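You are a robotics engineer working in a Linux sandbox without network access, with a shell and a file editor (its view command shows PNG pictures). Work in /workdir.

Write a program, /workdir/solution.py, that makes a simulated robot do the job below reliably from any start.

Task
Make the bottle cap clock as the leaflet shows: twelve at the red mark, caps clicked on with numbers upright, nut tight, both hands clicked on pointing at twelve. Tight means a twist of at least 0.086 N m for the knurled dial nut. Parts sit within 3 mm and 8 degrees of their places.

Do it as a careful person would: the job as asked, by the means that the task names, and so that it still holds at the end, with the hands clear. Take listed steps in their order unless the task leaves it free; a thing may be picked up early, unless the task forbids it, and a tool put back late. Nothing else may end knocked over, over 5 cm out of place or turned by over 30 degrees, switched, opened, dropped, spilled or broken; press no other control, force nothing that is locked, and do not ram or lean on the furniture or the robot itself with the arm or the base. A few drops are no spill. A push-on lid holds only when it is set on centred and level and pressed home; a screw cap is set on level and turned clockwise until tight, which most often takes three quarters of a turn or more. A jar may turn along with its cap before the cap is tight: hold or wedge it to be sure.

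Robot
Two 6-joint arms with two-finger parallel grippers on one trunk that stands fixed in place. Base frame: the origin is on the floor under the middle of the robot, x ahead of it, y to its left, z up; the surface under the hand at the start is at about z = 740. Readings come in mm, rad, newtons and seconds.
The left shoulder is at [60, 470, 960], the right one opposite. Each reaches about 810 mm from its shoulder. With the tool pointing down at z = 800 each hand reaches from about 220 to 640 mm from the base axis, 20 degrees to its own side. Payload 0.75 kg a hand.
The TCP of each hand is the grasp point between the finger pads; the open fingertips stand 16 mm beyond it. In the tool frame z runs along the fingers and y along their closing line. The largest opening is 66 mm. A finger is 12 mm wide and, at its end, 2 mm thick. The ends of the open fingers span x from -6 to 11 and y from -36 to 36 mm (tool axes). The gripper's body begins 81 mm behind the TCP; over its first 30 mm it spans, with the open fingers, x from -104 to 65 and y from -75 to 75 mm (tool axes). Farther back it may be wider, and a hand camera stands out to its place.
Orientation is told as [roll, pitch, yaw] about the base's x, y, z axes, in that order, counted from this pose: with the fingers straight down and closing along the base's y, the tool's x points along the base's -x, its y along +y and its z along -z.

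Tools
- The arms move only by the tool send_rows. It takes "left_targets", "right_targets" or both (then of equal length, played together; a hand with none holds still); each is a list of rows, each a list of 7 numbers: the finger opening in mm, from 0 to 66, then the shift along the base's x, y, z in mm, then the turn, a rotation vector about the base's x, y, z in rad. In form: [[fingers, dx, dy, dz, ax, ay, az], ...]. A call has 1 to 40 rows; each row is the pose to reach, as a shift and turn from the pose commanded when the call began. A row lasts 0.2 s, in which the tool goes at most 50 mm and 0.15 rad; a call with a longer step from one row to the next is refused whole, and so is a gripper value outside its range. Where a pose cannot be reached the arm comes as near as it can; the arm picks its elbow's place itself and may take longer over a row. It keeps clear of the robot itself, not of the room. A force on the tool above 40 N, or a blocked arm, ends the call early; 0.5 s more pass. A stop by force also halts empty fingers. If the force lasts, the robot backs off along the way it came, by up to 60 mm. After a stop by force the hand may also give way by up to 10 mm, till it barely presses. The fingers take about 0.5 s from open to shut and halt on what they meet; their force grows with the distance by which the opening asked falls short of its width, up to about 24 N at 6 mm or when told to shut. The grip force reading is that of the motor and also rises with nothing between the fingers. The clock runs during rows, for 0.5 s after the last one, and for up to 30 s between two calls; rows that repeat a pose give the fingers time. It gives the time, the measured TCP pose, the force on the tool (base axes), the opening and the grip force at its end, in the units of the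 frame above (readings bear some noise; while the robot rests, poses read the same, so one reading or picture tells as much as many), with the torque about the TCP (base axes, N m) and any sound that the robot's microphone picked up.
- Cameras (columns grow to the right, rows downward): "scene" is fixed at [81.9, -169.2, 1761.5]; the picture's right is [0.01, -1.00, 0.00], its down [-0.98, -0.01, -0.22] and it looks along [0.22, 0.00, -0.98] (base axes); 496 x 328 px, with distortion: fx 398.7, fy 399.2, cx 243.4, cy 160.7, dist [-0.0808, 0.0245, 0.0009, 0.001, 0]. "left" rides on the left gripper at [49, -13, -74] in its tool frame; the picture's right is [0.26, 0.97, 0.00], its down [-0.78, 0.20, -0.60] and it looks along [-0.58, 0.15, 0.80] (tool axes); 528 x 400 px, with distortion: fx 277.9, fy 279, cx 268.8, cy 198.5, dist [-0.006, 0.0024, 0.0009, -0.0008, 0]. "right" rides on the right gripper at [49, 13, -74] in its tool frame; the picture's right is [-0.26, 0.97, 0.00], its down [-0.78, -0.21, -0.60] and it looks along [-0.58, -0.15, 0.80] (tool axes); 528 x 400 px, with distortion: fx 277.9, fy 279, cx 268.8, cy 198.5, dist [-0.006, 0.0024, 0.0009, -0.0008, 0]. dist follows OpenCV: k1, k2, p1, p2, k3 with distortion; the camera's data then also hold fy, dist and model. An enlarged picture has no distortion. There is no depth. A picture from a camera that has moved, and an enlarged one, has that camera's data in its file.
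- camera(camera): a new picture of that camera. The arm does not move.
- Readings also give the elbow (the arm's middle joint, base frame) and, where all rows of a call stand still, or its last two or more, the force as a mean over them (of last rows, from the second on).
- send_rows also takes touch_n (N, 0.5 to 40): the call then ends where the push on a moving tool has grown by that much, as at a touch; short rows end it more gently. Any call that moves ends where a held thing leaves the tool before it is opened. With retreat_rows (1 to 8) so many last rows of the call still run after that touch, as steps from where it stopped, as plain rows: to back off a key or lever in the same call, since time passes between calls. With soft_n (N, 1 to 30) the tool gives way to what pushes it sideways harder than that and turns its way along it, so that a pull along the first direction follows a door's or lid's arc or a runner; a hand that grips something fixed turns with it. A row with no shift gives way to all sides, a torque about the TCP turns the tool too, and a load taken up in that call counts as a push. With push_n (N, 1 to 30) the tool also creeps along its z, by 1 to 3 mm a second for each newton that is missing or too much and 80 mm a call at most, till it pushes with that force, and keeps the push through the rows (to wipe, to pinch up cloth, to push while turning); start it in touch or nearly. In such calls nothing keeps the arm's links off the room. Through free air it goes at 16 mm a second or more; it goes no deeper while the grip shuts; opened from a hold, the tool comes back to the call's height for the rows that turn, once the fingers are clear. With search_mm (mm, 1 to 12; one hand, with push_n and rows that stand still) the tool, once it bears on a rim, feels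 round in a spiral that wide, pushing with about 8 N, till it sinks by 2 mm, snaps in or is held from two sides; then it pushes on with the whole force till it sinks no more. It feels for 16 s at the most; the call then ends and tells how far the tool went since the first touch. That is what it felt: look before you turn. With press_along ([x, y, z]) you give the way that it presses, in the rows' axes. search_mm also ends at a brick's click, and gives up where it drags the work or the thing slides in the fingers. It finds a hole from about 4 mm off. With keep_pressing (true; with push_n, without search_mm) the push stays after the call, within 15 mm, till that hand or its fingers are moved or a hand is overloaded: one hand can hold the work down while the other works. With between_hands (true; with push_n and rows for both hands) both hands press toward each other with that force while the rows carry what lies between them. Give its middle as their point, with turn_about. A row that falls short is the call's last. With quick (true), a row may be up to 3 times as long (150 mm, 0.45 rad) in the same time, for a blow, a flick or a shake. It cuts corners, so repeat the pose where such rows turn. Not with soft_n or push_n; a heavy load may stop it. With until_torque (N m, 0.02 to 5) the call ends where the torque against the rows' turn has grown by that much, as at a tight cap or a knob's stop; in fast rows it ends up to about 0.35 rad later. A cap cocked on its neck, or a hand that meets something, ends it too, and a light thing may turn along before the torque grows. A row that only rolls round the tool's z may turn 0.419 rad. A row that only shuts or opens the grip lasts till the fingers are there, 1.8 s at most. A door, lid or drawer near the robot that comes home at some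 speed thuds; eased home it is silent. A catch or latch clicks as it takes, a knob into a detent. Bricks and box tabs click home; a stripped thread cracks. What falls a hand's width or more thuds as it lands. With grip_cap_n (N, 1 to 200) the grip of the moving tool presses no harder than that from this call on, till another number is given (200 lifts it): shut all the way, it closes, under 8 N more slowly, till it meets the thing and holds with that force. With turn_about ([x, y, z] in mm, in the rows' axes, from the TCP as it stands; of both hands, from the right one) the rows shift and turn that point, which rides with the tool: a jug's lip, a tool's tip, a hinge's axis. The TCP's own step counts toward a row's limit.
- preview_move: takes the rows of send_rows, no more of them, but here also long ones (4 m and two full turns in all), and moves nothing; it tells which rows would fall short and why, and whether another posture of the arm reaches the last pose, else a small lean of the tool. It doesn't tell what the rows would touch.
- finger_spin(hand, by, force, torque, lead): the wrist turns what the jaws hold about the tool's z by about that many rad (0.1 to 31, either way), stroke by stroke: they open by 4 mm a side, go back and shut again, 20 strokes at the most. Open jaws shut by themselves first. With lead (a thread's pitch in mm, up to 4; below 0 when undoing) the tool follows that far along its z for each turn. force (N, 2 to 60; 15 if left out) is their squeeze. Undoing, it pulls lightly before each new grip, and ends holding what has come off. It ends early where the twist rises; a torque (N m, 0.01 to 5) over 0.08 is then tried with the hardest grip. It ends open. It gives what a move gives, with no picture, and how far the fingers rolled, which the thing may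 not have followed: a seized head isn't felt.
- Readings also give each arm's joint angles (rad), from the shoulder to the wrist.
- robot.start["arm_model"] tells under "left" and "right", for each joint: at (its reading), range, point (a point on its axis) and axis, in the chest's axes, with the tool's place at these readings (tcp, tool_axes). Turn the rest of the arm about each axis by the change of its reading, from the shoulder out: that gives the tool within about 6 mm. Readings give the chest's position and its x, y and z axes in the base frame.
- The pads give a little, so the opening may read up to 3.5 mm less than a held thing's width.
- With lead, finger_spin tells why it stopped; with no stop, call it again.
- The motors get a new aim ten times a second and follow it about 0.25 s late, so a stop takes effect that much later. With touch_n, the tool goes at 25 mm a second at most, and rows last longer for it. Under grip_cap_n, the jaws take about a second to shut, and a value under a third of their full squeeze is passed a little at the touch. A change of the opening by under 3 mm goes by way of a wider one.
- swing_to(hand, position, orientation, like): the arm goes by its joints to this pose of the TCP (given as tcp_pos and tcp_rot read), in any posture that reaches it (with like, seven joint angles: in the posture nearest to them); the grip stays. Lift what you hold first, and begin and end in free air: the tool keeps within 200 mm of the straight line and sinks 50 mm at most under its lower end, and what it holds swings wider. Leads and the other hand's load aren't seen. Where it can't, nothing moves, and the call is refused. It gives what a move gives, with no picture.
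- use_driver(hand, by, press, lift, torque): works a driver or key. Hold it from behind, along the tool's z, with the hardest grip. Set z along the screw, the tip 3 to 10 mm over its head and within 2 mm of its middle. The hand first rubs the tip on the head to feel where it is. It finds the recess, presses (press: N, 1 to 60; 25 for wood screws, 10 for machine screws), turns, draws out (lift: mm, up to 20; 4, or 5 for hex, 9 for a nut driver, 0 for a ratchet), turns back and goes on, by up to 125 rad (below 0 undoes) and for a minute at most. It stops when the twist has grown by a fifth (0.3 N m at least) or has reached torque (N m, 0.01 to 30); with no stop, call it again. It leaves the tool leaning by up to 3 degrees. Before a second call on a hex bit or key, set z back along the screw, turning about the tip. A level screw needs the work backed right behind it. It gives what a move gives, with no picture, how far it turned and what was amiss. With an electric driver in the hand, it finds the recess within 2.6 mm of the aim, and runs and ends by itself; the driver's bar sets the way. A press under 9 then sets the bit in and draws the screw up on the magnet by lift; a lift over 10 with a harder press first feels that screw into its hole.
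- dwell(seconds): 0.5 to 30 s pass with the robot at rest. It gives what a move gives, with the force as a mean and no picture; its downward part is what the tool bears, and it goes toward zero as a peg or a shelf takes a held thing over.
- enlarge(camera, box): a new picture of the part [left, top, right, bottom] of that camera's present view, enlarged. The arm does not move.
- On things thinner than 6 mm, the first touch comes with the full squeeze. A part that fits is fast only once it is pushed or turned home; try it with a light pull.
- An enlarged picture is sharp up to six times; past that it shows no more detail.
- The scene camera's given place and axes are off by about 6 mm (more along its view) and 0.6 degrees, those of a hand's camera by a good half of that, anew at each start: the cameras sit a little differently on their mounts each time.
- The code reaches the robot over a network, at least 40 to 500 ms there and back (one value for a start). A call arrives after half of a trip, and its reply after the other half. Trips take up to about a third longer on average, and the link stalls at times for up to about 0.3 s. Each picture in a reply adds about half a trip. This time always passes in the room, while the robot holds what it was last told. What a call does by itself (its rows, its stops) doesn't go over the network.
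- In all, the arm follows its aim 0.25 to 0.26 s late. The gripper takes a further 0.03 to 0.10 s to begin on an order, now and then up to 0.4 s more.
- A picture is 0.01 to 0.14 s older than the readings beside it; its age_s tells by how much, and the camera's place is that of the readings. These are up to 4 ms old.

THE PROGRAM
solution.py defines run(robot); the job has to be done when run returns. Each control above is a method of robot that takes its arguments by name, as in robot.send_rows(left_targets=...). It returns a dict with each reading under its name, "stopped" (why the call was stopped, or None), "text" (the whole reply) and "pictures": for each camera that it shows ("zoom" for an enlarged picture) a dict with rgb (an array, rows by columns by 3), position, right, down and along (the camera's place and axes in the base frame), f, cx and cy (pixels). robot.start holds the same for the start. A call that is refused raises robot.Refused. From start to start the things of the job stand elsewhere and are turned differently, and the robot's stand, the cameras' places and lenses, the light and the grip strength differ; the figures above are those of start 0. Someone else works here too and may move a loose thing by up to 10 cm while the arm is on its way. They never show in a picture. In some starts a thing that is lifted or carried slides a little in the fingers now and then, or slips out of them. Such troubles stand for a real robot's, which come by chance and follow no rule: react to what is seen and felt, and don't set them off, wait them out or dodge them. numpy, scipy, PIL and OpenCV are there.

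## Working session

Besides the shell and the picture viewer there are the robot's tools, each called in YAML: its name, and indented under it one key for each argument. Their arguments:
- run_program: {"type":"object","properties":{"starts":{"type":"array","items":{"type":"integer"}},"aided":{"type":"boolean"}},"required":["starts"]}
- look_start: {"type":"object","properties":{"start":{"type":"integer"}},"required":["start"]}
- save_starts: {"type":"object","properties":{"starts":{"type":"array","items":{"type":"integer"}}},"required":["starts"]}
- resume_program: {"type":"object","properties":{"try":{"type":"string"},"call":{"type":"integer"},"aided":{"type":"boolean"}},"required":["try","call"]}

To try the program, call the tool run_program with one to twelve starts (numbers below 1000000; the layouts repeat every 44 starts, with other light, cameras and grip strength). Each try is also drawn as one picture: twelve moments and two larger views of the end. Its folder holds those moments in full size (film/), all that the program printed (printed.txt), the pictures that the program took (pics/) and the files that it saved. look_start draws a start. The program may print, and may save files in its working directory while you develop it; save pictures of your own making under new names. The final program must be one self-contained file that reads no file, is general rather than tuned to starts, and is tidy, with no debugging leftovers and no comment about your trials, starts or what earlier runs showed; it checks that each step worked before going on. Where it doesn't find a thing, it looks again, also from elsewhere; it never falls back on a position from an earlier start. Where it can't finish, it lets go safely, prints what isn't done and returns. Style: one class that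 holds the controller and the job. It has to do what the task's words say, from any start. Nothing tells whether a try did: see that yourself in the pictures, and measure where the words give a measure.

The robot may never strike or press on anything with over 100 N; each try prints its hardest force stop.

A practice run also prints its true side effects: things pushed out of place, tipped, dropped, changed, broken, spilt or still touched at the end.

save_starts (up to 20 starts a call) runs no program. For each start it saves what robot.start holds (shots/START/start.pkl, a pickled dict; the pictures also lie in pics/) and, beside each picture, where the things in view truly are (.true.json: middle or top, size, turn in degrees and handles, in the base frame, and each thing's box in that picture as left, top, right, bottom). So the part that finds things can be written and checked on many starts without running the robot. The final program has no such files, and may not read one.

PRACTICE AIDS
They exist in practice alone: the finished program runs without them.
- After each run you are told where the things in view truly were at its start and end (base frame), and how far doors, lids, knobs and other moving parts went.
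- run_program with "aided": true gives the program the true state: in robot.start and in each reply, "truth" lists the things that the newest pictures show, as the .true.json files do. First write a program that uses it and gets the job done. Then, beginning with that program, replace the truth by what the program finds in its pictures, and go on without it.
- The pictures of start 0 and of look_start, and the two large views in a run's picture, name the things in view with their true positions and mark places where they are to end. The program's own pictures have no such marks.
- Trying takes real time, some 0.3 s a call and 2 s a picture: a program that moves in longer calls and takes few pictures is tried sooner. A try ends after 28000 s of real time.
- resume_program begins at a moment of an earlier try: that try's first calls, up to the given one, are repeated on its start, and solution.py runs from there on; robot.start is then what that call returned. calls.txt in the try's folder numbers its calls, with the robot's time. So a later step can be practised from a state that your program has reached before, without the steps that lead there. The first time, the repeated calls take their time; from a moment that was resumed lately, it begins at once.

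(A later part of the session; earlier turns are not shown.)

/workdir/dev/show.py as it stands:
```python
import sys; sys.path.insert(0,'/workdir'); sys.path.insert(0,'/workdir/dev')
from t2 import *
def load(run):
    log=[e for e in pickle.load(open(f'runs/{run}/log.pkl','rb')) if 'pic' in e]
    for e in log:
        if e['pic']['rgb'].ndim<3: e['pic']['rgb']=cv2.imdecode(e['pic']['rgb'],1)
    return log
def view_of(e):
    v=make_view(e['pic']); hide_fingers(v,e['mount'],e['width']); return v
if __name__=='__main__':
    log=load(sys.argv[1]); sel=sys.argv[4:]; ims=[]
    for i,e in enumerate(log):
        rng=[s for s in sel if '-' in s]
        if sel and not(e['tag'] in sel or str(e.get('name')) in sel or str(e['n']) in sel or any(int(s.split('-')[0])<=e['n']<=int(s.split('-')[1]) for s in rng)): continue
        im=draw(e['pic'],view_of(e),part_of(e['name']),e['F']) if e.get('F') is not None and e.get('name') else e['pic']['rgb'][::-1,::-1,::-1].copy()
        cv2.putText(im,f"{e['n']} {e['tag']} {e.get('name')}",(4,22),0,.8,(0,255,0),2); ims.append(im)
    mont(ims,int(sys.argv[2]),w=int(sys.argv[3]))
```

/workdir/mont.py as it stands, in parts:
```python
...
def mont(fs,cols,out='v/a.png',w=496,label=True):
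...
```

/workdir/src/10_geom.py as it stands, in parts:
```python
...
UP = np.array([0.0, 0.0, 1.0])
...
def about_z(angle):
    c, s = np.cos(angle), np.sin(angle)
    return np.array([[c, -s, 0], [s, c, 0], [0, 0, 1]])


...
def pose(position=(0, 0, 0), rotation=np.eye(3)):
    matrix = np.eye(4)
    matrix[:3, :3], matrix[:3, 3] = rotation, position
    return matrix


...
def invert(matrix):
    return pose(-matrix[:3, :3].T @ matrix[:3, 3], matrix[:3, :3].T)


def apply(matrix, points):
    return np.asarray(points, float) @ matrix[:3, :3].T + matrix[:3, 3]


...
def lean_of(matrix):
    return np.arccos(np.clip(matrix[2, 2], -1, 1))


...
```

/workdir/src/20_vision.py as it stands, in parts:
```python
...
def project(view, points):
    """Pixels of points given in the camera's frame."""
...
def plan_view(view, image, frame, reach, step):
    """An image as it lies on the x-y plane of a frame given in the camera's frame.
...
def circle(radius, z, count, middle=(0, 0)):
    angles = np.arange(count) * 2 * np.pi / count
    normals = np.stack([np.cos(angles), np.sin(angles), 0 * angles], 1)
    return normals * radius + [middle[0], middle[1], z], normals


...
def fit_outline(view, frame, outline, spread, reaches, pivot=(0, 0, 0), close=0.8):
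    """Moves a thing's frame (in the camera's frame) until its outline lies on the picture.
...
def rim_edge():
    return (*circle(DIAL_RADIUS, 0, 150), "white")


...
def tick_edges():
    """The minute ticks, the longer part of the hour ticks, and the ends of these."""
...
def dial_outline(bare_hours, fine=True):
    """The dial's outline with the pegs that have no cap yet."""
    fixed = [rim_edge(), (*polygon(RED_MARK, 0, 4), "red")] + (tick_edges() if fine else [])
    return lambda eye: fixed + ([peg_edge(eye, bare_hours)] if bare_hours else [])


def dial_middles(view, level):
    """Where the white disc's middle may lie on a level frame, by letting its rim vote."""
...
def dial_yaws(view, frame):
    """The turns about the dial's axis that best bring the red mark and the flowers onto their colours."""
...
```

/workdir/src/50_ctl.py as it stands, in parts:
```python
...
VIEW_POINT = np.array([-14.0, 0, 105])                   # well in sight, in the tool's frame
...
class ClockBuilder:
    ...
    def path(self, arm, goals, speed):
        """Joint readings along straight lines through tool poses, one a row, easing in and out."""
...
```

```bash
cd /workdir && for r in runs/021_*; do echo "== $r"; grep -E "SETBACK|bring|dragged|hand over|turn over|dial moved|no dial|dial\?|heard: (pop|thud)|unsettled|felt" $r/trace.txt | grep -v "bring.* 0.0 0.0" | awk '{k=$3" "$4; if(k==p){c++} else {if(c)print "   (+"c")"; c=0; print substr($0,1,150)}; p=k}' | head -50; done 2>&1 | grep -v "^$" | awk '/start133|start164/{skip=1} /== /&&!/start133|start164/{skip=0} !skip' | head -230
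```

```text
== runs/021_start135
12s #6 no dial
18s #8 dial moved [79.41 43.27  6.63] 2.08 [(62, 68), (13, 15), (88, 88), (24, 24), (16, 16), (133, 152)]
76s #33 no dial
   (+8)
139s #60 dial moved [-1.47  3.74  1.12] 0.63 [(70, 70), (20, 20), (82, 82), (27, 27), (16, 16), (129, 132)]
   (+1)
298s #148 bring [513.34 -12.99] [448.34 -32.99] 263.13 50.55 False
320s #163   unsettled [0.49 0.41 0.35]
326s #165   dragged 2.9 [-60.15 -20.39  -0.15]
331s #169 dial moved [-0.22  0.77 -0.22] -0.25 [(70, 70), (20, 20), (85, 85), (24, 24), (16, 16), (137, 141)]
392s #209 SETBACK the cap 12 cannot be brought to its place with this grip
396s #212 no dial
   (+3)
500s #282 bring [453.95 -33.47] [458.95  -3.47] 48.43 8.42 False
514s #290   dragged 2.7 [ 8.61 24.72  0.14]
520s #294 dial moved [-0.82  2.68  0.14] -1.4 [(72, 73), (20, 20), (89, 89), (27, 27), (17, 17), (120, 125)]
578s #338 bring [463.    -5.92] [468.     9.08] 15.82 5.29 False
578s #338 hand over cap 2 left 0.3 -0.96
609s #356 no dial
   (+1)
669s #392 SETBACK stopped in row 8 (right hand): the held thing left the tool; the commanded pose is now the measured one
   (+1)
813s #500 bring [463.45  -4.91] [468.45   5.09] 11.64 4.32 False
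866s #541 bring [464.62  -4.02] [469.62   5.98] 9.62 4.32 False
934s #584 bring [465.6   -1.76] [470.6    8.24] 10.66 4.32 False
1005s #630 bring [466.07  -1.81] [471.07   8.19] 11.88 4.32 False
1081s #687 bring [466.37  -2.77] [466.37   2.23] 14.66 5.54 False
1156s #740 bring [464.67  -2.42] [469.67   7.58] 9.58 4.32 False
1252s #805 bring [463.46  -0.55] [468.46   9.45] 5.29 4.32 False
1311s #850 bring [462.76  -0.19] [462.76  -0.19] 4.11 4.11 False
1311s #850 hand over cap 10 right 0.15 -0.95
1340s #866 no dial
   (+1)
1398s #903   unsettled [-1.5   1.52 -0.05]
1428s #927   unsettled [ 0.64 -0.83  3.81]
1454s #947 bring [461.94   1.64] [476.94  16.64] 4.11 3.12 False
1454s #947 hand over cap 11 right 0.15 -0.25
1485s #966 no dial
   (+1)
1573s #1027 bring [462.89   2.78] [477.89   2.78] 4.11 1.5 False
1604s #1048   unsettled [ 2.3  -0.36  0.51]
1646s #1079 bring [464.12   3.2 ] [479.12   3.2 ] 4.11 1.5 False
1686s #1107   unsettled [ 0.52  0.4  -1.21]
1694s #1114 bring [464.31   3.68] [449.31 -61.32] 220.91 80.34 True
1713s #1121   dragged 2.9 [-18.99 -56.8   -0.07]
1718s #1125 dial moved [ 0.18  0.11 -0.22] -0.52 [(69, 69), (20, 20), (86, 86), (24, 24), (15, 15)]
1780s #1159   unsettled [-1.31 -2.65 -1.79]
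2037s #1295   unsettled [0.54 1.16 0.07]
2062s #1316 dial moved [-0.04 -0.22 -0.21] 3.87 [(70, 70), (20, 20), (86, 86), (28, 28), (18, 18)]
2062s #1316 bring [422.71 -61.64] [462.71 -31.64] 199.07 5.0 False
== runs/021_start136
12s #6 no dial
   (+5)
44s #18 dial moved [-50.16  32.86   9.16] 80.97 [(90, 104), (20, 20), (96, 96), (27, 27), (18, 18), (167, 175)]
319s #160   unsettled [-0.01  0.13 -1.26]
327s #164 dial? [(13, 13), (4, 4), (20, 24), (0, 6), (3, 4), (10, 20)]
327s #164 no dial
   (+3)
355s #175 dial? [(15, 15), (3, 3), (20, 24), (0, 6), (3, 4), (11, 20)]
355s #175 no dial
   (+3)
382s #186 dial? [(17, 19), (0, 0), (19, 23), (0, 6), (4, 4), (16, 28)]
382s #186 no dial
   (+3)
410s #197 dial? [(16, 17), (0, 0), (20, 24), (0, 6), (4, 4), (11, 27)]
410s #197 no dial
   (+3)
432s #206 SETBACK the dial cannot be made out from close by
436s #208 no dial
   (+2)
608s #311   unsettled [ 0.51 -0.95  0.33]
690s #366   unsettled [0.48 0.41 0.35]
718s #387   unsettled [ 0.07 -0.96  1.01]
844s #467 SETBACK the cap 4 is not where it was
   (+1)
970s #532 hand over cap 5 left 0.0 80.63
1005s #552   unsettled [-0.64  0.43 -0.03]
1099s #609   unsettled [-0.39 -0.98 -0.91]
1646s #950   unsettled [-0.54  1.58 -2.54]
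1706s #988   unsettled [0.64 0.03 0.67]
1718s #997 bring [413.2  -19.65] [413.2  -24.65] 7.42 0.5 False
1827s #1047   unsettled [-0.67 -0.29 -2.17]
2017s #1145   unsettled [ 0.26  0.44 -2.84]
2073s #1182 dial moved [ 1.98 -1.3   0.12] 72.84 [(73, 73), (20, 20), (87, 87), (26, 26), (17, 17)]
2167s #1244   unsettled [-0.3  -0.53  0.89]
== runs/021_start143
12s #6 dial moved [-26.39 -71.11  -4.8 ] -2.95 [(53, 53), (20, 20), (64, 64), (18, 18), (12, 12), (116, 119)]
   (+1)
898s #633 bring [ 419.48 -125.57] [394.48 -80.57] 152.27 9.19 False
912s #641   dragged 2.7 [-19.06  41.11   0.16]
917s #645 dial moved [ 0.92 -0.1  -0.19] 0.39 [(73, 73), (20, 20), (91, 91), (30, 30), (18, 18)]
953s #670 bring [401.02 -83.82] [396.02 -78.82] 18.71 4.91 False
1003s #707   unsettled [-0.09 -1.58  1.3 ]
1013s #715 bring [401.69 -83.  ] [406.69 -88.  ] 2.2 0.94 False
1283s #855 dial moved [ 0.35 -2.26  0.09] -3.52 [(73, 73), (20, 20), (94, 94), (27, 27), (18, 18)]
1283s #855 bring [ 383.45 -103.58] [ 383.45 -113.58] 29.3 1.0 False
1330s #891   unsettled [ 0.3  -0.41  0.55]
1339s #899 bring [ 382.75 -104.13] [ 382.75 -114.13] 29.3 1.0 False
== runs/021_start144
13s #6 dial moved [41.75 46.46 -2.97] -86.17 [(84, 95), (20, 20), (90, 94), (24, 27), (16, 18), (150, 153)]
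176s #89 bring [478.05  -7.77] [458.05  27.23] 146.58 70.49 False
196s #101   dragged 2.6 [-21.98  32.42  -0.13]
201s #105 dial moved [ 0.84 -0.48 -0.04] -92.38 [(71, 71), (20, 20), (87, 87), (27, 27), (18, 18), (131, 137)]
270s #153 bring [455.68  25.07] [455.68  30.07] 61.48 59.79 False
337s #200 bring [456.38  24.71] [456.38  29.71] 64.26 61.92 False
408s #248 bring [456.46  23.92] [456.46  28.92] 65.03 62.24 False
477s #295 bring [456.32  23.68] [456.32  28.68] 64.49 61.81 False
534s #333 bring [456.13  22.18] [456.13  32.18] 65.04 61.63 False
589s #372 bring [455.67  21.16] [455.67  31.16] 64.52 60.54 False
589s #372 hand over cap 6 right 0.3 -90.56
697s #437   unsettled [-0.52  1.    1.  ]
727s #462 bring [454.82  20.81] [454.82  30.81] 62.43 58.02 False
778s #501 bring [453.55  20.76] [453.55  30.76] 58.96 54.16 False
778s #501 hand over cap 8 right 0.15 -90.34
892s #571 bring [452.95  20.32] [452.95  30.32] 58.43 52.23 False
935s #601 bring [452.36  20.4 ] [452.36  15.4 ] 10.26 0.5 False
1009s #649 bring [452.64  18.77] [452.64  18.77] 0.34 0.34 False
1076s #696 bring [453.05  18.2 ] [453.05  18.2 ] 0.34 0.34 False
1122s #724    felt 0.6 [-0.75  1.7   3.09]
1127s #729 bring [453.88  18.78] [453.88  18.78] 0.34 0.34 False
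1171s #762   unsettled [-0.22  0.42 -0.4 ]
1183s #771 bring [453.33  19.5 ] [453.33  49.5 ] 159.3 103.6 True
1198s #781   dragged 2.9 [-2.79 23.28  0.16]
1202s #785 dial moved [-0.15 -0.65 -0.06] -92.25 [(72, 72), (20, 20), (86, 86), (24, 24), (16, 16)]
1392s #878   unsettled [1.04 0.37 1.15]
1511s #948   unsettled [-0.35 -0.23  0.35]
1526s #957 bring [432.04  58.74] [447.04  38.74] 96.63 2.5 False
1537s #964   dragged 2.7 [ 15.57 -18.35   0.11]
1542s #968 dial moved [-0.68  0.17 -0.16] -92.87 [(72, 72), (20, 20), (86, 86), (30, 30), (18, 18)]
1589s #1001 bring [446.48  40.81] [446.48  35.81] 1.04 0.5 False
1618s #1020   unsettled [-0.35 -0.03  1.9 ]
1645s #1040   unsettled [-0.69 -0.71 -2.02]
  [1044] send_rows ['heard: pop']
== runs/021_start145
12s #6 no dial
   (+5)
42s #18 dial moved [ 0.36 45.69 -4.89] -1.85 [(99, 116), (6, 6), (80, 80), (24, 24), (16, 16), (177, 177)]
   (+2)
271s #124 bring [446.46 -16.86] [446.46 -31.86] 53.83 29.18 False
429s #229 hand over cap 2 left 0.3 2.9
467s #251   unsettled [ 0.15 -0.11 -0.63]
473s #255 no dial
   (+1)
1123s #674 hand over cap 11 right 0.15 1.82
1148s #687 no dial
   (+1)
1323s #804 bring [446.17 -15.59] [446.17 -75.59] 153.6 33.15 True
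1343s #811   dragged 2.9 [ -5.28 -52.54  -0.34]
1348s #815 dial moved [ 1.54 -0.78 -0.08] 2.39 [(76, 76), (20, 20), (97, 97), (33, 33), (21, 21)]
1379s #833   unsettled [-0.51 -0.47  0.11]
1486s #881   unsettled [-0.05 -0.38 -0.79]
1698s #1010 bring [432.2  -78.45] [432.2  -63.45] 58.54 1.5 False
1707s #1015   dragged 2.6 [4.36 9.08 0.03]
1712s #1019 dial moved [ 0.52 -0.11 -0.09] 3.46 [(75, 75), (20, 20), (97, 97), (33, 33), (21, 21)]
1745s #1042 bring [435.53 -69.68] [435.53 -59.68] 21.6 1.0 False
== runs/021_start152
12s #6 dial moved [ 10.94 -36.63  -2.94] -88.43 [(61, 63), (20, 20), (91, 91), (27, 27), (18, 18), (125, 133)]
161s #88 bring [456.86 -79.98] [451.86 -84.98] 16.48 0.71 False
161s #88 hand over cap 12 left 0.4 -84.5
183s #100 no dial
   (+3)
240s #136   unsettled [ 0.65  0.69 -1.1 ]
273s #162 bring [456.59 -78.26] [451.59 -83.26] 19.57 0.71 False
319s #196 bring [457.6  -78.76] [452.6  -83.76] 21.01 0.71 False
388s #246 bring [457.15 -80.11] [452.15 -85.11] 17.38 0.71 False
436s #281 bring [457.98 -81.23] [452.98 -86.23] 17.21 0.71 False
501s #324 bring [457.39 -82.27] [452.39 -87.27] 14.04 0.71 False
560s #365 bring [455.65 -81.56] [450.65 -86.56] 12.06 0.71 False
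638s #415 bring [455.84 -81.86] [450.84 -86.86] 11.63 0.71 False
691s #457 bring [454.65 -81.96] [449.65 -81.96] 8.96 0.5 False
723s #477   unsettled [1.24 0.66 0.72]
777s #518 hand over cap 9 left 0.4 -82.18
800s #531 no dial
   (+3)
812s #539 dial moved [-2.47  1.76 -0.89] -78.95 [(68, 80), (8, 10), (43, 56), (7, 18), (4, 11), (0, 0)]
846s #560 dial? [(23, 25), (0, 0), (30, 31), (0, 9), (3, 6), (1, 24)]
846s #560 no dial
852s #563 dial moved [ 5.49 -1.54 -0.32] -82.16 [(63, 63), (20, 20), (74, 74), (21, 21), (12, 12), (33, 33)]
989s #667 SETBACK the cap 11 is no longer between the fingers
997s #671 dial moved [ -4.41 -11.44  -0.07] -88.43 [(72, 72), (20, 20), (89, 89), (25, 25), (17, 17), (20, 20)]
999s #674 turn over cap 11 right
1069s #710 no dial
   (+3)
1080s #718 dial moved [-3.86  1.02  0.4 ] -85.33 [(60, 70), (18, 20), (36, 48), (6, 9), (2, 8), (1, 7)]
1127s #746 dial? [(45, 57), (0, 0), (28, 28), (1, 10), (1, 6), (0, 5)]
1127s #746 no dial
1134s #749 dial moved [ 5.57 -1.18  0.09] -88.46 [(59, 59), (20, 20), (73, 73), (24, 24), (15, 15), (20, 20)]
1227s #826 bring [448.43 -93.08] [423.43 -63.08] 116.94 4.52 False
1241s #835   dragged 2.7 [-18.59  24.61   0.08]
1246s #839 dial moved [-0.5   0.47 -0.16] -88.61 [(73, 73), (20, 20), (89, 89), (30, 30), (18, 18)]
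1294s #873 bring [429.78 -67.23] [424.78 -62.23] 21.32 1.17 False
1338s #906   unsettled [-0.18  0.12  1.37]
1346s #909    felt 0.6 [ 0.12  0.93 12.78]
   (+1)
1665s #1085   unsettled [-0.54 -0.83 -0.49]
1712s #1116    felt 0.6 [1.23 1.83 5.67]
1719s #1118    felt 1.2 [0.95 2.14 5.71]
1725s #1120    felt 1.8 [0.73 1.48 5.67]
1748s #1141   unsettled [-0.2   0.55 -0.37]
1756s #1144    felt 0.6 [0.72 1.63 5.82]
1763s #1146    felt 1.2 [0.72 1.64 5.8 ]
1770s #1148    felt 1.8 [-1.44 -0.56 -0.46]
```

```bash
cd /workdir && grep -A60 "===== minute" runs/021_start144/trace.txt | head -42 | cut -c1-170; echo; grep -A60 "===== minute" runs/021_start152/trace.txt | head -52 | cut -c1-170
```

```text
1589s #1001 ===== minute hand
1589s #1001 bring [446.48  40.81] [446.48  35.81] 1.04 0.5 False
1589s #1001 plan minute hand right 0.3 0.26
1596s #1003   seen 22 [-1.29  0.31  1.36] 0.02
1602s #1008   seen 0 [ 0.04  0.19 -0.16] 0.01
1618s #1020   unsettled [-0.35 -0.03  1.9 ]
1618s #1020   at grip [-0.35 -0.03  1.7 ]
1619s #1021   width 14.7
1627s #1024   dial [-0.01  0.04  0.02]
1627s #1025   held 14.7 True [ 0.15  0.1  -0.14] [ 0.6  -0.32  0.4 ]
1629s #1027   dial [-0.08 -0.14  0.04]
1629s #1028   held 14.6 True [-0.06 -0.06 -0.26] [-0.21 -0.6   0.13]
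1645s #1040   unsettled [-0.69 -0.71 -2.02]
1645s #1040   hover [-0.69 -0.71  6.48]
1647s #1041    down [-0.63 -0.41  4.24]
1648s #1042    down [ 0.16 -0.43  2.82]
  [1043] send_rows ['heard: snap']
1650s #1043    down [-0.43 -0.39  0.43]
  [1044] send_rows ['heard: pop']
1653s #1047   result [ 0.32 -0.02 -0.29] [-3.11  2.17  0.83] False
  [1052] send_rows ['heard: snap']
1668s #1052    down [ 0.2   0.14 -0.46]
1671s #1056   result [-0.46 -0.5   1.71] [-1.36 -1.64 -0.98] True
1682s #1062   result [-0.75 -0.24  1.17] [ 0.02 -1.93 -0.88] True
1685s #1065   result [-0.98  0.44 -0.19] [-1.35 -0.71 -3.15] True
1687s #1068   result [-0.9   0.6  -0.03] [ 0.05 -1.05 -0.53] True
1696s #1072   result [-0.22  0.54  0.19] [-0.4  -1.06 -0.12] True
1698s #1075   result [0.04 0.7  0.27] [-2.28 -1.16  0.15] True
1701s #1078   result [-0.04  0.42  0.52] [-0.36 -1.88  2.87] True
1703s #1081   result [0.24 0.27 0.26] [-0.81 -0.82  0.01] True
1706s #1084   result [ 0.2   0.13 -0.01] [-0.14 -0.1   0.47] True
1709s #1087   result [-0.06  0.    0.23] [-0.73 -0.77 -0.12] True
1712s #1090   result [-0.43 -0.15  0.69] [-0.21 -0.07  1.69] True
1720s #1094   result [-0.35 -0.62  1.02] [-0.98 -0.44  0.15] True
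1723s #1097   result [-0.96 -0.16  0.35] [-1.19 -1.31  0.12] True
1731s #1101   result [-0.99 -1.    2.7 ] [-1.39  0.87  0.29] True

1671s #1091 ===== minute hand
1671s #1091 bring [425.01 -82.93] [425.01 -82.93] 0.0 0.0 False
1671s #1091 plan minute hand right 0.0 -0.39
1680s #1094   seen 22 [-0.15 -0.13 -1.  ] 0.01
1684s #1098   seen 0 [-0.65 -0.    0.68] 0.0
1688s #1101   at grip [ 0.42  0.22 -0.72]
1689s #1102   width 15.0
1697s #1105   dial [ 0.05  0.01 -0.21]
1697s #1106   held 15.0 True [ 0.3  -0.1  -0.27] [-0.43  0.26  0.65]
1701s #1110   dial [ 0.02  0.07 -0.09]
1701s #1111   held 15.0 True [ 0.06 -0.05 -0.1 ] [-0.06 -0.39  0.12]
1704s #1113   hover [-0.05  0.06  9.52]
1706s #1114    down [0.21 0.9  5.79]
1707s #1115    down [1.22 1.57 5.75]
1712s #1116    felt 0.6 [1.23 1.83 5.67]
1714s #1117    down [1.34 2.   5.81]
1719s #1118    felt 1.2 [0.95 2.14 5.71]
1720s #1119    down [0.78 1.8  5.83]
1725s #1120    felt 1.8 [0.73 1.48 5.67]
1727s #1121    down [0.64 1.09 5.74]
1730s #1124   dial [ 0.05  0.03 -0.04]
1730s #1125   held 15.0 True [ 0.07  0.04 -0.13] [-0.12 -0.45 -0.  ]
1734s #1128   dial [-0.03 -0.1  -0.3 ]
1734s #1129   held 15.0 True [ 0.03 -0.07 -0.08] [ 0.1  -0.02  0.01]
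1748s #1141   unsettled [-0.2   0.55 -0.37]
1748s #1141   hover [-0.2   0.55  8.13]
1750s #1142    down [-0.65  0.57  5.96]
1752s #1143    down [0.32 1.19 5.88]
1756s #1144    felt 0.6 [0.72 1.63 5.82]
1758s #1145    down [0.09 1.05 6.05]
1763s #1146    felt 1.2 [0.72 1.64 5.8 ]
1765s #1147    down [0.76 1.8  6.05]
1770s #1148    felt 1.8 [-1.44 -0.56 -0.46]
  [1149] send_rows ['heard: snap']
1771s #1149    down [-1.37 -0.34 -0.37]
1774s #1153   result [ 0.97 -0.26 -1.62] [ 0.31 -1.06 -0.14] True
1784s #1158   result [-0.84  0.1  -0.04] [ 0.04 -1.02  0.13] True
1786s #1161   result [-0.64  0.4  -0.33] [-0.98 -0.09  0.22] True
1788s #1164   result [-0.53  0.29 -0.33] [ 0.82 -0.32 -0.36] True
1790s #1167   result [-0.35  0.31  0.1 ] [-0.05 -1.51 -0.42] True
1793s #1170   result [-0.49  0.64  0.59] [-2.11 -1.35 -0.43] True
1795s #1173   result [-0.11  0.21  0.5 ] [-1.25 -1.83 -1.24] True
1804s #1177   result [-0.15  0.15  0.82] [-0.9  -0.17 -0.27] True
1812s #1181   result [-0.26  0.09  0.09] [ 0.07 -0.59 -0.61] True
1814s #1184   result [-0.3  -0.17  0.56] [-0.6  -1.24 -0.45] True
1817s #1187   result [-0.16 -0.56  1.06] [-1.16 -1.13 -0.34] True
1819s #1190   result [-0.58 -0.3   0.42] [-1.15 -1.17  1.38] True
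1821s #1193   result [-0.89  0.06 -0.45] [-1.51 -1.13 -0.85] True
1827s #1199   result [ 0.15 -0.19  0.82] [ 3.63 -1.08 -0.63] True
```

```bash
cd /workdir && python3 - <<'E'
import sys; sys.path.insert(0,'dev')
from show import *
ims=[]
for r,ns in (('021_start136',(164,186,6,8)),('021_start152',(560,746,531,710)),('021_start135',(33,39,45,212))):
    done=set()
    for e in load(r):
        if e['n'] in ns and e['n'] not in done:
            done.add(e['n']); im=e['pic']['rgb'][...,::-1].copy(); v=view_of(e)
            if e.get('F') is not None:
                for ed in dial_outline([])(UP):
                    for px in project(v,apply(e['F'],ed[0])): cv2.circle(im,tuple(np.round(px*16).astype(int)),12,(255,0,255),-1,cv2.LINE_AA,4)
            im=im[::-1,::-1].copy(); cv2.putText(im,f"{r[-3:]} {e['n']}",(4,22),0,.8,(0,255,0),2); ims.append(im)
mont(ims,4,w=500)
E
```

```text
(no output)
```

View /workdir/v/a.png

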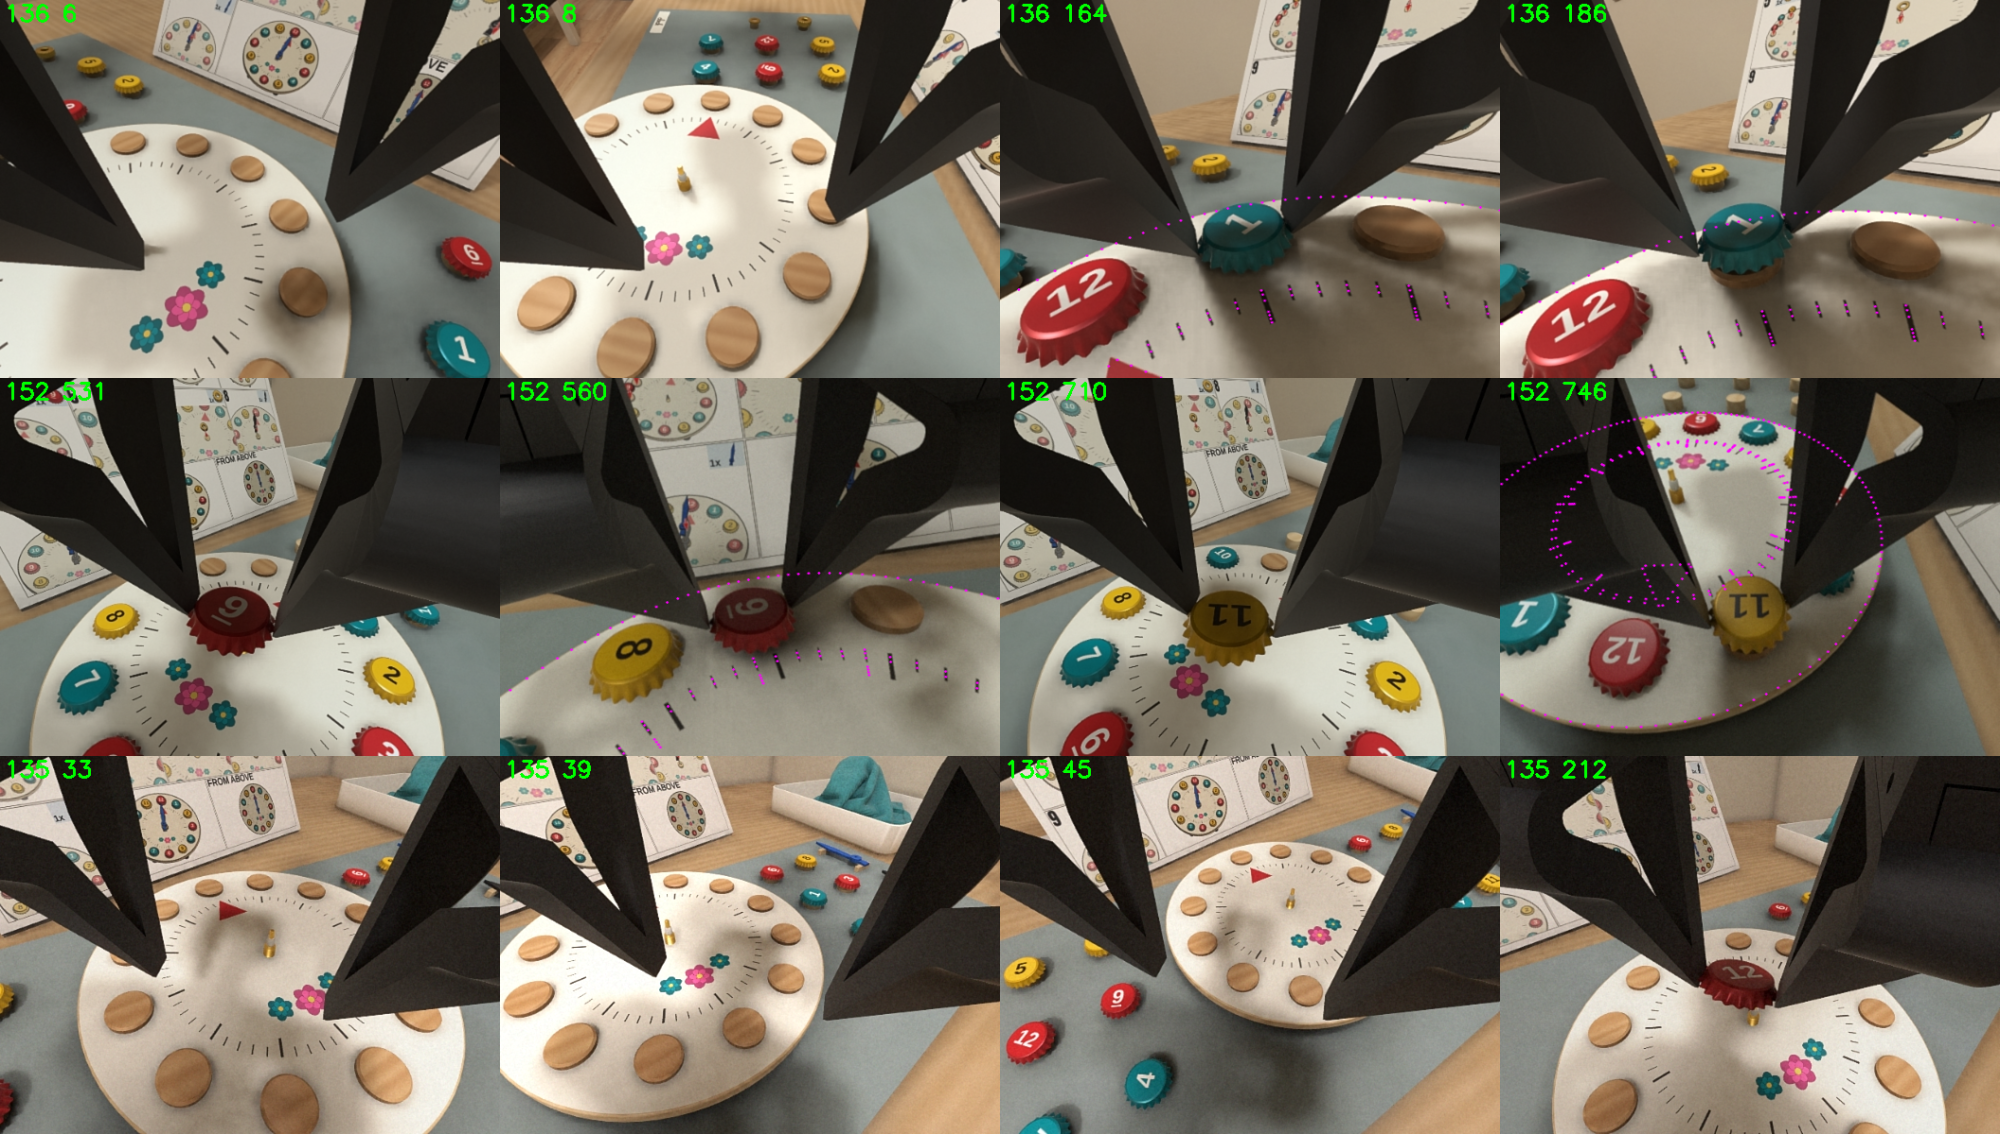

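```bash
cd /workdir && cat > dev/t14.py <<'E'
from show import *
import glob
def under_of(e):
    tool=e['C']@invert(e['mount'])
    return invert(e['C'])@pose([*apply(tool,VIEW_POINT)[:2],e['D'][2,3]])
if __name__=='__main__':
  ims=[]
  for r,ns in (('021_start136',(6,8)),('021_start135',(33,39,45,212)),('021_start145',(6,8))):
    for e in load(r):
        if e['n'] in ns and e['tag']=='no dial':
            v=view_of(e); level=under_of(e); spread=[3,3,10,.06,.06,.01]; im=e['pic']['rgb'][...,::-1].copy()
            for k,middle in enumerate(dial_middles(v,level)):
                round_only = np.array(spread) * [1, 1, 1, 1, 1, 0] + [10, 10, 0, 0, 0, 1e-6]
                d=fit_outline(v, level @ pose([*middle, 0]), lambda eye: [rim_edge()], round_only, (20, 12, 8, 4)); disc=d.frame
                W=e['C']@disc; print(r,e['n'],middle,W[:3,3],round(np.degrees(lean_of(W)),1),d.counts)
                if k: continue
                for px in project(v,apply(level@pose([*middle,0]),rim_edge()[0])): cv2.circle(im,tuple(np.round(px*16).astype(int)),16,(0,255,0),-1,cv2.LINE_AA,4)
                for j,yaw in enumerate(dial_yaws(v,disc)):
                    frame, free = disc @ pose(rotation=about_z(yaw)), np.array(spread) + [5, 5, 0, 0, 0, 0.1]
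                    frame = fit_outline(v, frame, dial_outline(range(1,13), False), free, (12, 8, 6, 4)).frame
                    fit = fit_outline(v, frame, dial_outline(range(1,13)), free, (3, 2, 2))
                    print('    ',round(np.degrees(yaw)),fit.counts)
                    if j==0:
                      for ed in dial_outline(range(1,13))(invert(fit.frame)[:3,3]):
                        for px in project(v,apply(fit.frame,ed[0])): cv2.circle(im,tuple(np.round(px*16).astype(int)),12,(255,0,255),-1,cv2.LINE_AA,4)
            ims.append(im[::-1,::-1].copy())
  mont(ims,4,w=500)
E
python3 dev/t14.py
```

```text
021_start136 6 [-28.  54.] [396.24 -15.99 789.12] 6.5 [(57, 57)]
     78 [(58, 58), (0, 0), (53, 53), (16, 16), (11, 11), (91, 96)]
     24 [(58, 58), (0, 20), (51, 51), (13, 13), (9, 9), (90, 96)]
     136 [(58, 58), (0, 10), (53, 53), (16, 16), (11, 11), (91, 97)]
021_start136 6 [286. 196.] [720.96 138.99 772.81] 0.8 [(38, 137)]
021_start136 6 [286. 130.] [720.89  76.83 771.21] 1.3 [(29, 100)]
021_start136 8 [-66. 102.] [376.24  38.37 786.9 ] 3.3 [(43, 105)]
     230 [(45, 98), (0, 0), (4, 77), (2, 24), (0, 15), (5, 144)]
     112 [(44, 101), (0, 20), (2, 75), (0, 19), (0, 13), (6, 141)]
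     54 [(39, 106), (0, 20), (1, 75), (0, 18), (2, 12), (11, 144)]
021_start136 8 [-36.  44.] [399.95 -13.53 777.  ] 2.5 [(30, 81)]
021_start136 8 [-96. 294.] [337.75 238.61 779.17] 3.2 [(20, 114)]
021_start135 33 [ 40. -44.] [537.59 -39.98 775.3 ] 1.0 [(48, 99)]
     172 [(46, 92), (3, 19), (8, 91), (7, 27), (0, 18), (20, 154)]
     8 [(43, 99), (5, 20), (8, 93), (7, 27), (2, 17), (17, 161)]
     342 [(50, 99), (0, 20), (7, 88), (3, 24), (0, 16), (13, 160)]
021_start135 33 [ 158. -148.] [ 666.08 -146.62  769.3 ] 0.7 [(19, 130)]
021_start135 33 [112. -36.] [610.45 -37.2  768.11] 1.5 [(15, 103)]
021_start135 39 [94.  6.] [524.21 -32.14 777.67] 3.5 [(73, 110)]
     358 [(98, 102), (0, 0), (92, 92), (30, 30), (19, 19), (193, 194)]
     50 [(98, 102), (0, 10), (90, 90), (27, 27), (18, 18), (193, 193)]
     304 [(98, 102), (0, 20), (90, 90), (27, 27), (17, 17), (194, 194)]
021_start135 39 [ 196. -184.] [ 629.06 -224.61  771.35] 3.9 [(29, 150)]
021_start135 39 [ 134. -162.] [ 566.87 -205.16  778.81] 2.7 [(31, 120)]
021_start135 45 [ 102. -118.] [555.37 -45.51 772.31] 4.2 [(70, 112)]
     182 [(63, 112), (1, 20), (14, 118), (3, 33), (2, 22), (13, 206)]
     0 [(68, 111), (0, 20), (9, 118), (2, 33), (1, 22), (16, 204)]
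     28 [(67, 113), (0, 20), (9, 118), (6, 33), (0, 22), (18, 209)]
021_start135 45 [ 216. -224.] [ 657.99 -149.75  774.83] 1.6 [(22, 139)]
021_start135 45 [172. -26.] [609.28  51.23 776.72] 3.6 [(14, 106)]
021_start135 212 [ 0. -4.] [453.97 -33.54 776.95] 0.2 [(64, 64)]
     0 [(63, 63), (1, 11), (84, 84), (30, 30), (18, 19), (117, 124)]
     180 [(63, 63), (0, 20), (82, 82), (27, 27), (16, 18), (117, 124)]
     130 [(65, 65), (0, 17), (83, 83), (2, 27), (7, 17), (8, 126)]
021_start135 212 [ 14. -94.] [ 469.44 -119.78  788.81] 0.9 [(18, 85)]
021_start135 212 [  10. -150.] [ 465.21 -184.75  779.22] 6.5 [(15, 90)]
021_start145 6 [20. 86.] [448.19  22.69 787.14] 4.4 [(40, 89)]
     332 [(38, 85), (3, 20), (5, 66), (0, 18), (0, 12), (3, 163)]
     158 [(41, 86), (0, 0), (7, 70), (0, 21), (0, 14), (20, 168)]
     6 [(43, 87), (0, 20), (11, 66), (0, 18), (1, 12), (15, 165)]
021_start145 6 [218. 196.] [653.9  137.93 766.98] 1.4 [(15, 150)]
021_start145 6 [210. 166.] [643.11 111.57 769.42] 1.7 [(26, 150)]
021_start145 8 [  0. 110.] [436.34  49.58 777.22] 0.2 [(54, 86)]
     44 [(52, 85), (0, 20), (6, 111), (0, 33), (0, 21), (14, 163)]
     224 [(53, 85), (5, 20), (6, 104), (2, 32), (0, 20), (8, 162)]
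     352 [(53, 85), (0, 16), (12, 110), (2, 33), (1, 22), (7, 162)]
021_start145 8 [12. 62.] [444.9    2.58 773.51] 2.3 [(48, 100)]
021_start145 8 [-16. 190.] [415.68 134.96 775.08] 1.6 [(24, 108)]
```

View /workdir/v/a.png

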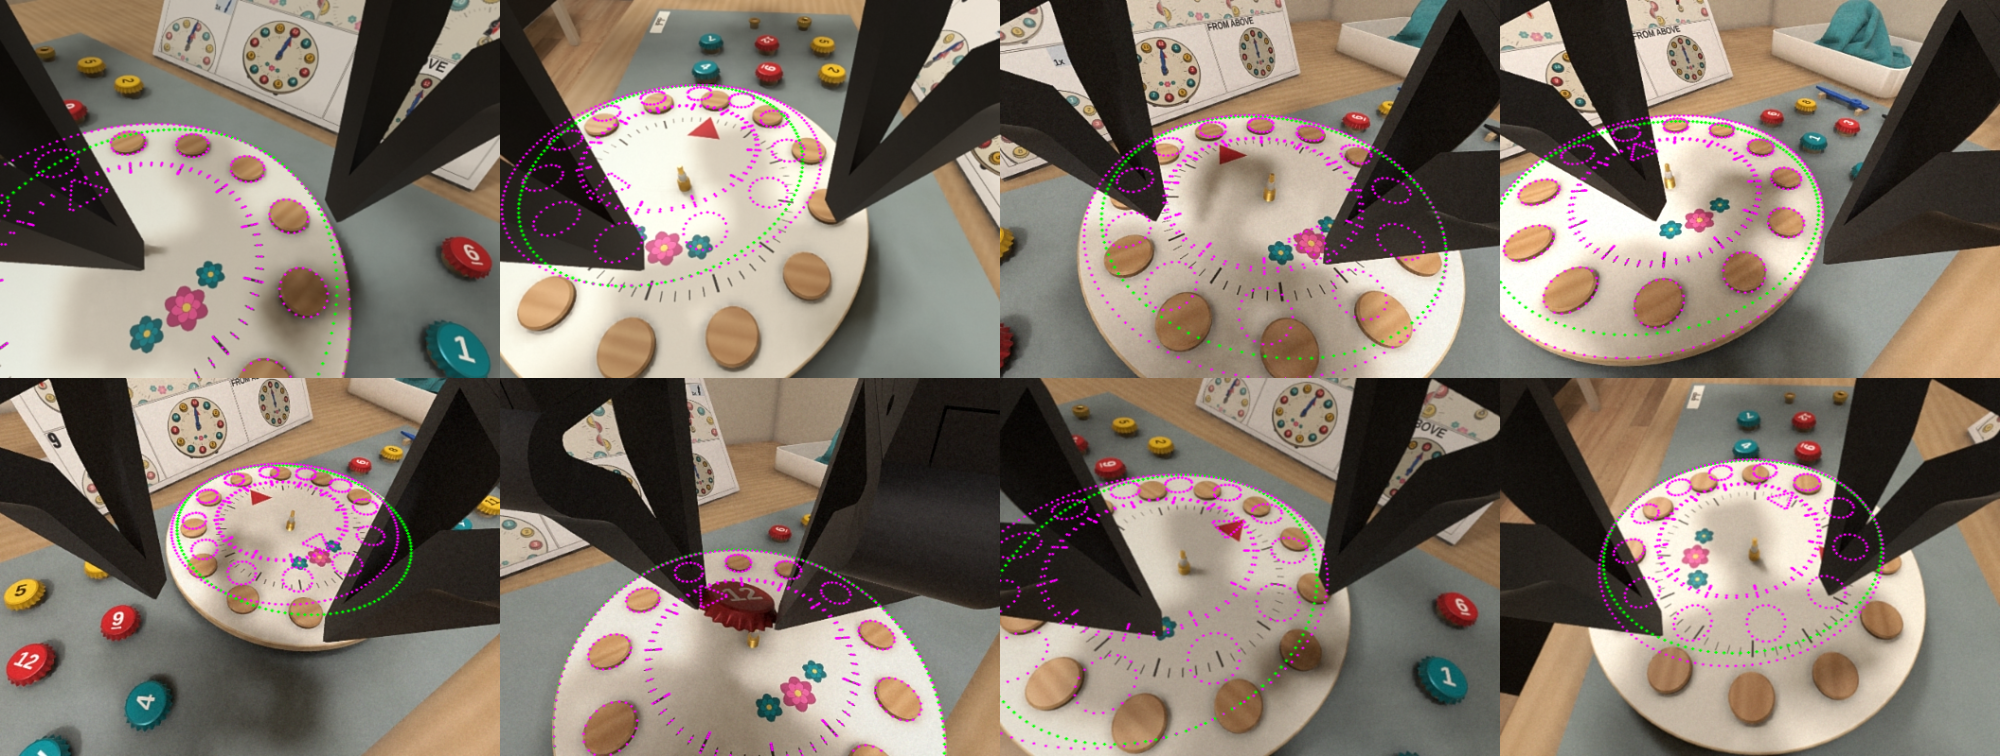

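```bash
cd /workdir && for r in runs/021_*; do echo "== $r"; grep -E " stroke " $r/trace.txt | tail -3; grep -E "   twist " $r/trace.txt | tail -4 | cut -c1-80; done
cat > dev/t15.py <<'E'
from show import *
e=[e for e in load('021_start164') if e['n']==171][0]; v=view_of(e)
fit=fit_outline(v,invert(e['C'])@e['D'],lambda eye:[(a[0],a[1],a[2]) for a in tick_edges()[2:]],[3,3,.1,.001,.001,.01],(20,10,5,3))
for h in range(1,12):
    F=fit.frame@pose(rotation=about_z(-h*np.pi/6))@pose([68,0,0])
    flat,cov,t=plan_view(v,v.rgb.mean(2),F,8,.05)
    if cov.all():
        pr=flat[140:180].mean(0); lo=pr<(pr.min()+np.median(pr))/2; k=pr.argmin(); pl=flat[:,k]; ll=pl<(pr.min()+np.median(pr))/2
        print(h,'width',lo.sum()*.05,'len',t[ll].min()+68,t[ll].max()+68)
E
python3 dev/t15.py
```

```text
== runs/021_start133
== runs/021_start135
1973s #1258  stroke 1.54 0 0.07
2009s #1279  stroke 1.6 0 0.07
2056s #1312  stroke 0.9 0.13 0.07
2044s #1300    twist -1.21 0.02 18.2 [-0.31 -0.29 -0.3 ]
2048s #1304    twist -0.86 0.01 18.2 [-0.22 -0.15 -0.46]
2052s #1308    twist -0.51 0.08 18.2 [-0.08 -0.6  -0.51]
2056s #1312    twist -0.28 0.13 18.4 [-0.29 -0.87 -0.75]
== runs/021_start136
1991s #1130  stroke 1.41 0 0.06
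2030s #1153  stroke 0.96 0 0.06
2066s #1178  stroke 0.75 0.15 0.07
2052s #1166    twist -0.19 0.04 18.8 [ 1.74  0.84 -0.48]
2057s #1170    twist 0.16 0.04 18.8 [ 1.08 -0.67 -0.64]
2061s #1174    twist 0.51 0.04 18.1 [ 0.55 -1.11 -0.62]
2066s #1178    twist 0.86 0.15 18.4 [ 0.75 -1.14 -0.94]
== runs/021_start143
1204s #805  stroke 2.16 0 0.07
1237s #825  stroke 1.94 0 0.06
1275s #851  stroke 1.37 0.14 0.07
1266s #842    twist 0.55 0.02 18.3 [ 0.63 -1.62 -0.47]
1267s #843    twist 0.9 -0.02 18.3 [ 0.63 -1.95 -0.55]
1271s #847    twist 1.25 0.05 18.3 [ 0.49 -2.41 -0.73]
1275s #851    twist 1.6 0.14 18.3 [ 0.56 -2.9  -0.65]
== runs/021_start144
1448s #909  stroke 1.38 0 0.06
1486s #933  stroke 0.51 0.07 0.06
1517s #953  stroke -0.02 0.14 0.07
1481s #928    twist 1.3 0.04 18.9 [-1.6   0.87 -0.66]
1482s #929    twist 1.65 0.05 18.9 [-2.05  0.93 -0.91]
1486s #933    twist 2.0 0.07 18.9 [-2.29  1.48 -0.84]
1517s #953    twist -2.2 0.14 18.6 [ 0.08 -0.57  0.02]
== runs/021_start145
1596s #945  stroke 1.37 0.05 0.07
1642s #971  stroke 0.55 0 0.07
1692s #1006  stroke -0.58 0.14 0.07
1682s #997    twist -0.22 0.1 18.7 [-0.32 -0.28 -0.78]
1686s #1001    twist -0.05 0.1 18.7 [-0.17  0.02 -0.73]
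1687s #1002    twist 0.12 0.03 18.7 [-0.37 -0.1  -0.77]
1692s #1006    twist 0.47 0.14 18.7 [-0.59 -0.05 -1.08]
== runs/021_start152
1553s #1009  stroke 1.53 0 0.06
1589s #1031  stroke 0.76 0 0.06
1622s #1053  stroke 0.1 0.12 0.06
1613s #1044    twist -0.47 0.01 18.4 [-0.13 -0.36 -0.58]
1614s #1045    twist -0.12 0.02 18.4 [-0.19 -0.31 -0.46]
1618s #1049    twist 0.23 0.08 18.4 [-0.12 -0.28 -0.52]
1622s #1053    twist 0.45 0.12 18.4 [-0.43 -0.54 -0.41]
== runs/021_start164
8 width 1.85 len 62.85 73.1
```

```bash
cd /workdir && python3 - <<'E'
import pickle,re,numpy as np
for s,a,b in ((135,1296,1312),(136,1163,1178),(143,843,851),(144,950,953),(145,990,1006),(152,1043,1053)):
    R=pickle.load(open(f'runs/021_start{s}/replies.pkl','rb'))
    out=[]
    for n in range(a,b+1):
        name,kw,r=R[n-1]; arm='left' if 'left_targets' in kw else 'right'
        if name=='send_rows': out.append(f"{'|' if len(kw[arm+'_targets'])>1 else ''}{r[arm+'_torque'][2]:.2f}")
    print(s,arm,' '.join(out))
print(R[1052][2]['text'])
E
```

```text
135 right |0.01 |0.05 |0.03 |0.05 |0.09 |0.15 0.07 0.04 0.06 |0.23 0.12 0.13 0.12 |0.34 0.20 0.16 0.11
136 right |0.04 |0.10 |0.06 |0.11 |0.21 0.07 0.08 0.07 |0.14 0.09 0.09 0.11 |0.30 0.24 0.16 0.17
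143 right |0.05 |0.17 0.08 0.12 0.09 |0.23 0.23 0.18 0.18
144 left |0.31 0.22 0.15 0.12
145 right |0.34 0.17 0.12 0.12 |0.26 0.14 0.13 0.13 |0.23 0.18 0.14 0.11 |0.10 |0.29 0.23 0.19 0.15
152 right |0.03 |0.07 |0.08 |0.18 0.16 0.13 0.10 |0.32 0.19 0.13 0.10
time: 1621.7
left_tcp_pos: [343.8, 403.1, 936.4]
left_tcp_rot: [0.037, -0.039, -0.004]
left_contact_force: [0.4, 0.0, -0.4]
left_mean force: [-0.05, 0.02, 0.06]
left_torque: [0.0, 0.0, -0.01]
left_gripper_width: 28.2
left_gripper_force: 0.1
left_joint angles: [0.264, -0.147, 0.0, 2.164, -0.052, 1.098, 0.283]
left_elbow: [74.8, 466.0, 1265.1]
right_tcp_pos: [423.5, -87.1, 793.8]
right_tcp_rot: [0.016, 0.031, 0.34]
right_contact_force: [0.2, 0.5, 2.2]
right_mean force: [-0.53, -0.02, 2.32]
right_torque: [0.18, -0.01, 0.1]
right_gripper_width: 18.4
right_gripper_force: 32.7
right_joint angles: [0.801, 0.822, 0.0, 1.185, 0.031, 1.155, 0.447]
right_elbow: [241.1, -283.1, 1120.0]
right joints allow a turn about the tool's z of: [2.618, -3.491]
chest position: [0.0, -0.1, 960.0]
chest axes: [[1.0, 0.0, 0.0], [0.0, 1.0, 0.0], [0.0, 0.0, 1.0]]
```

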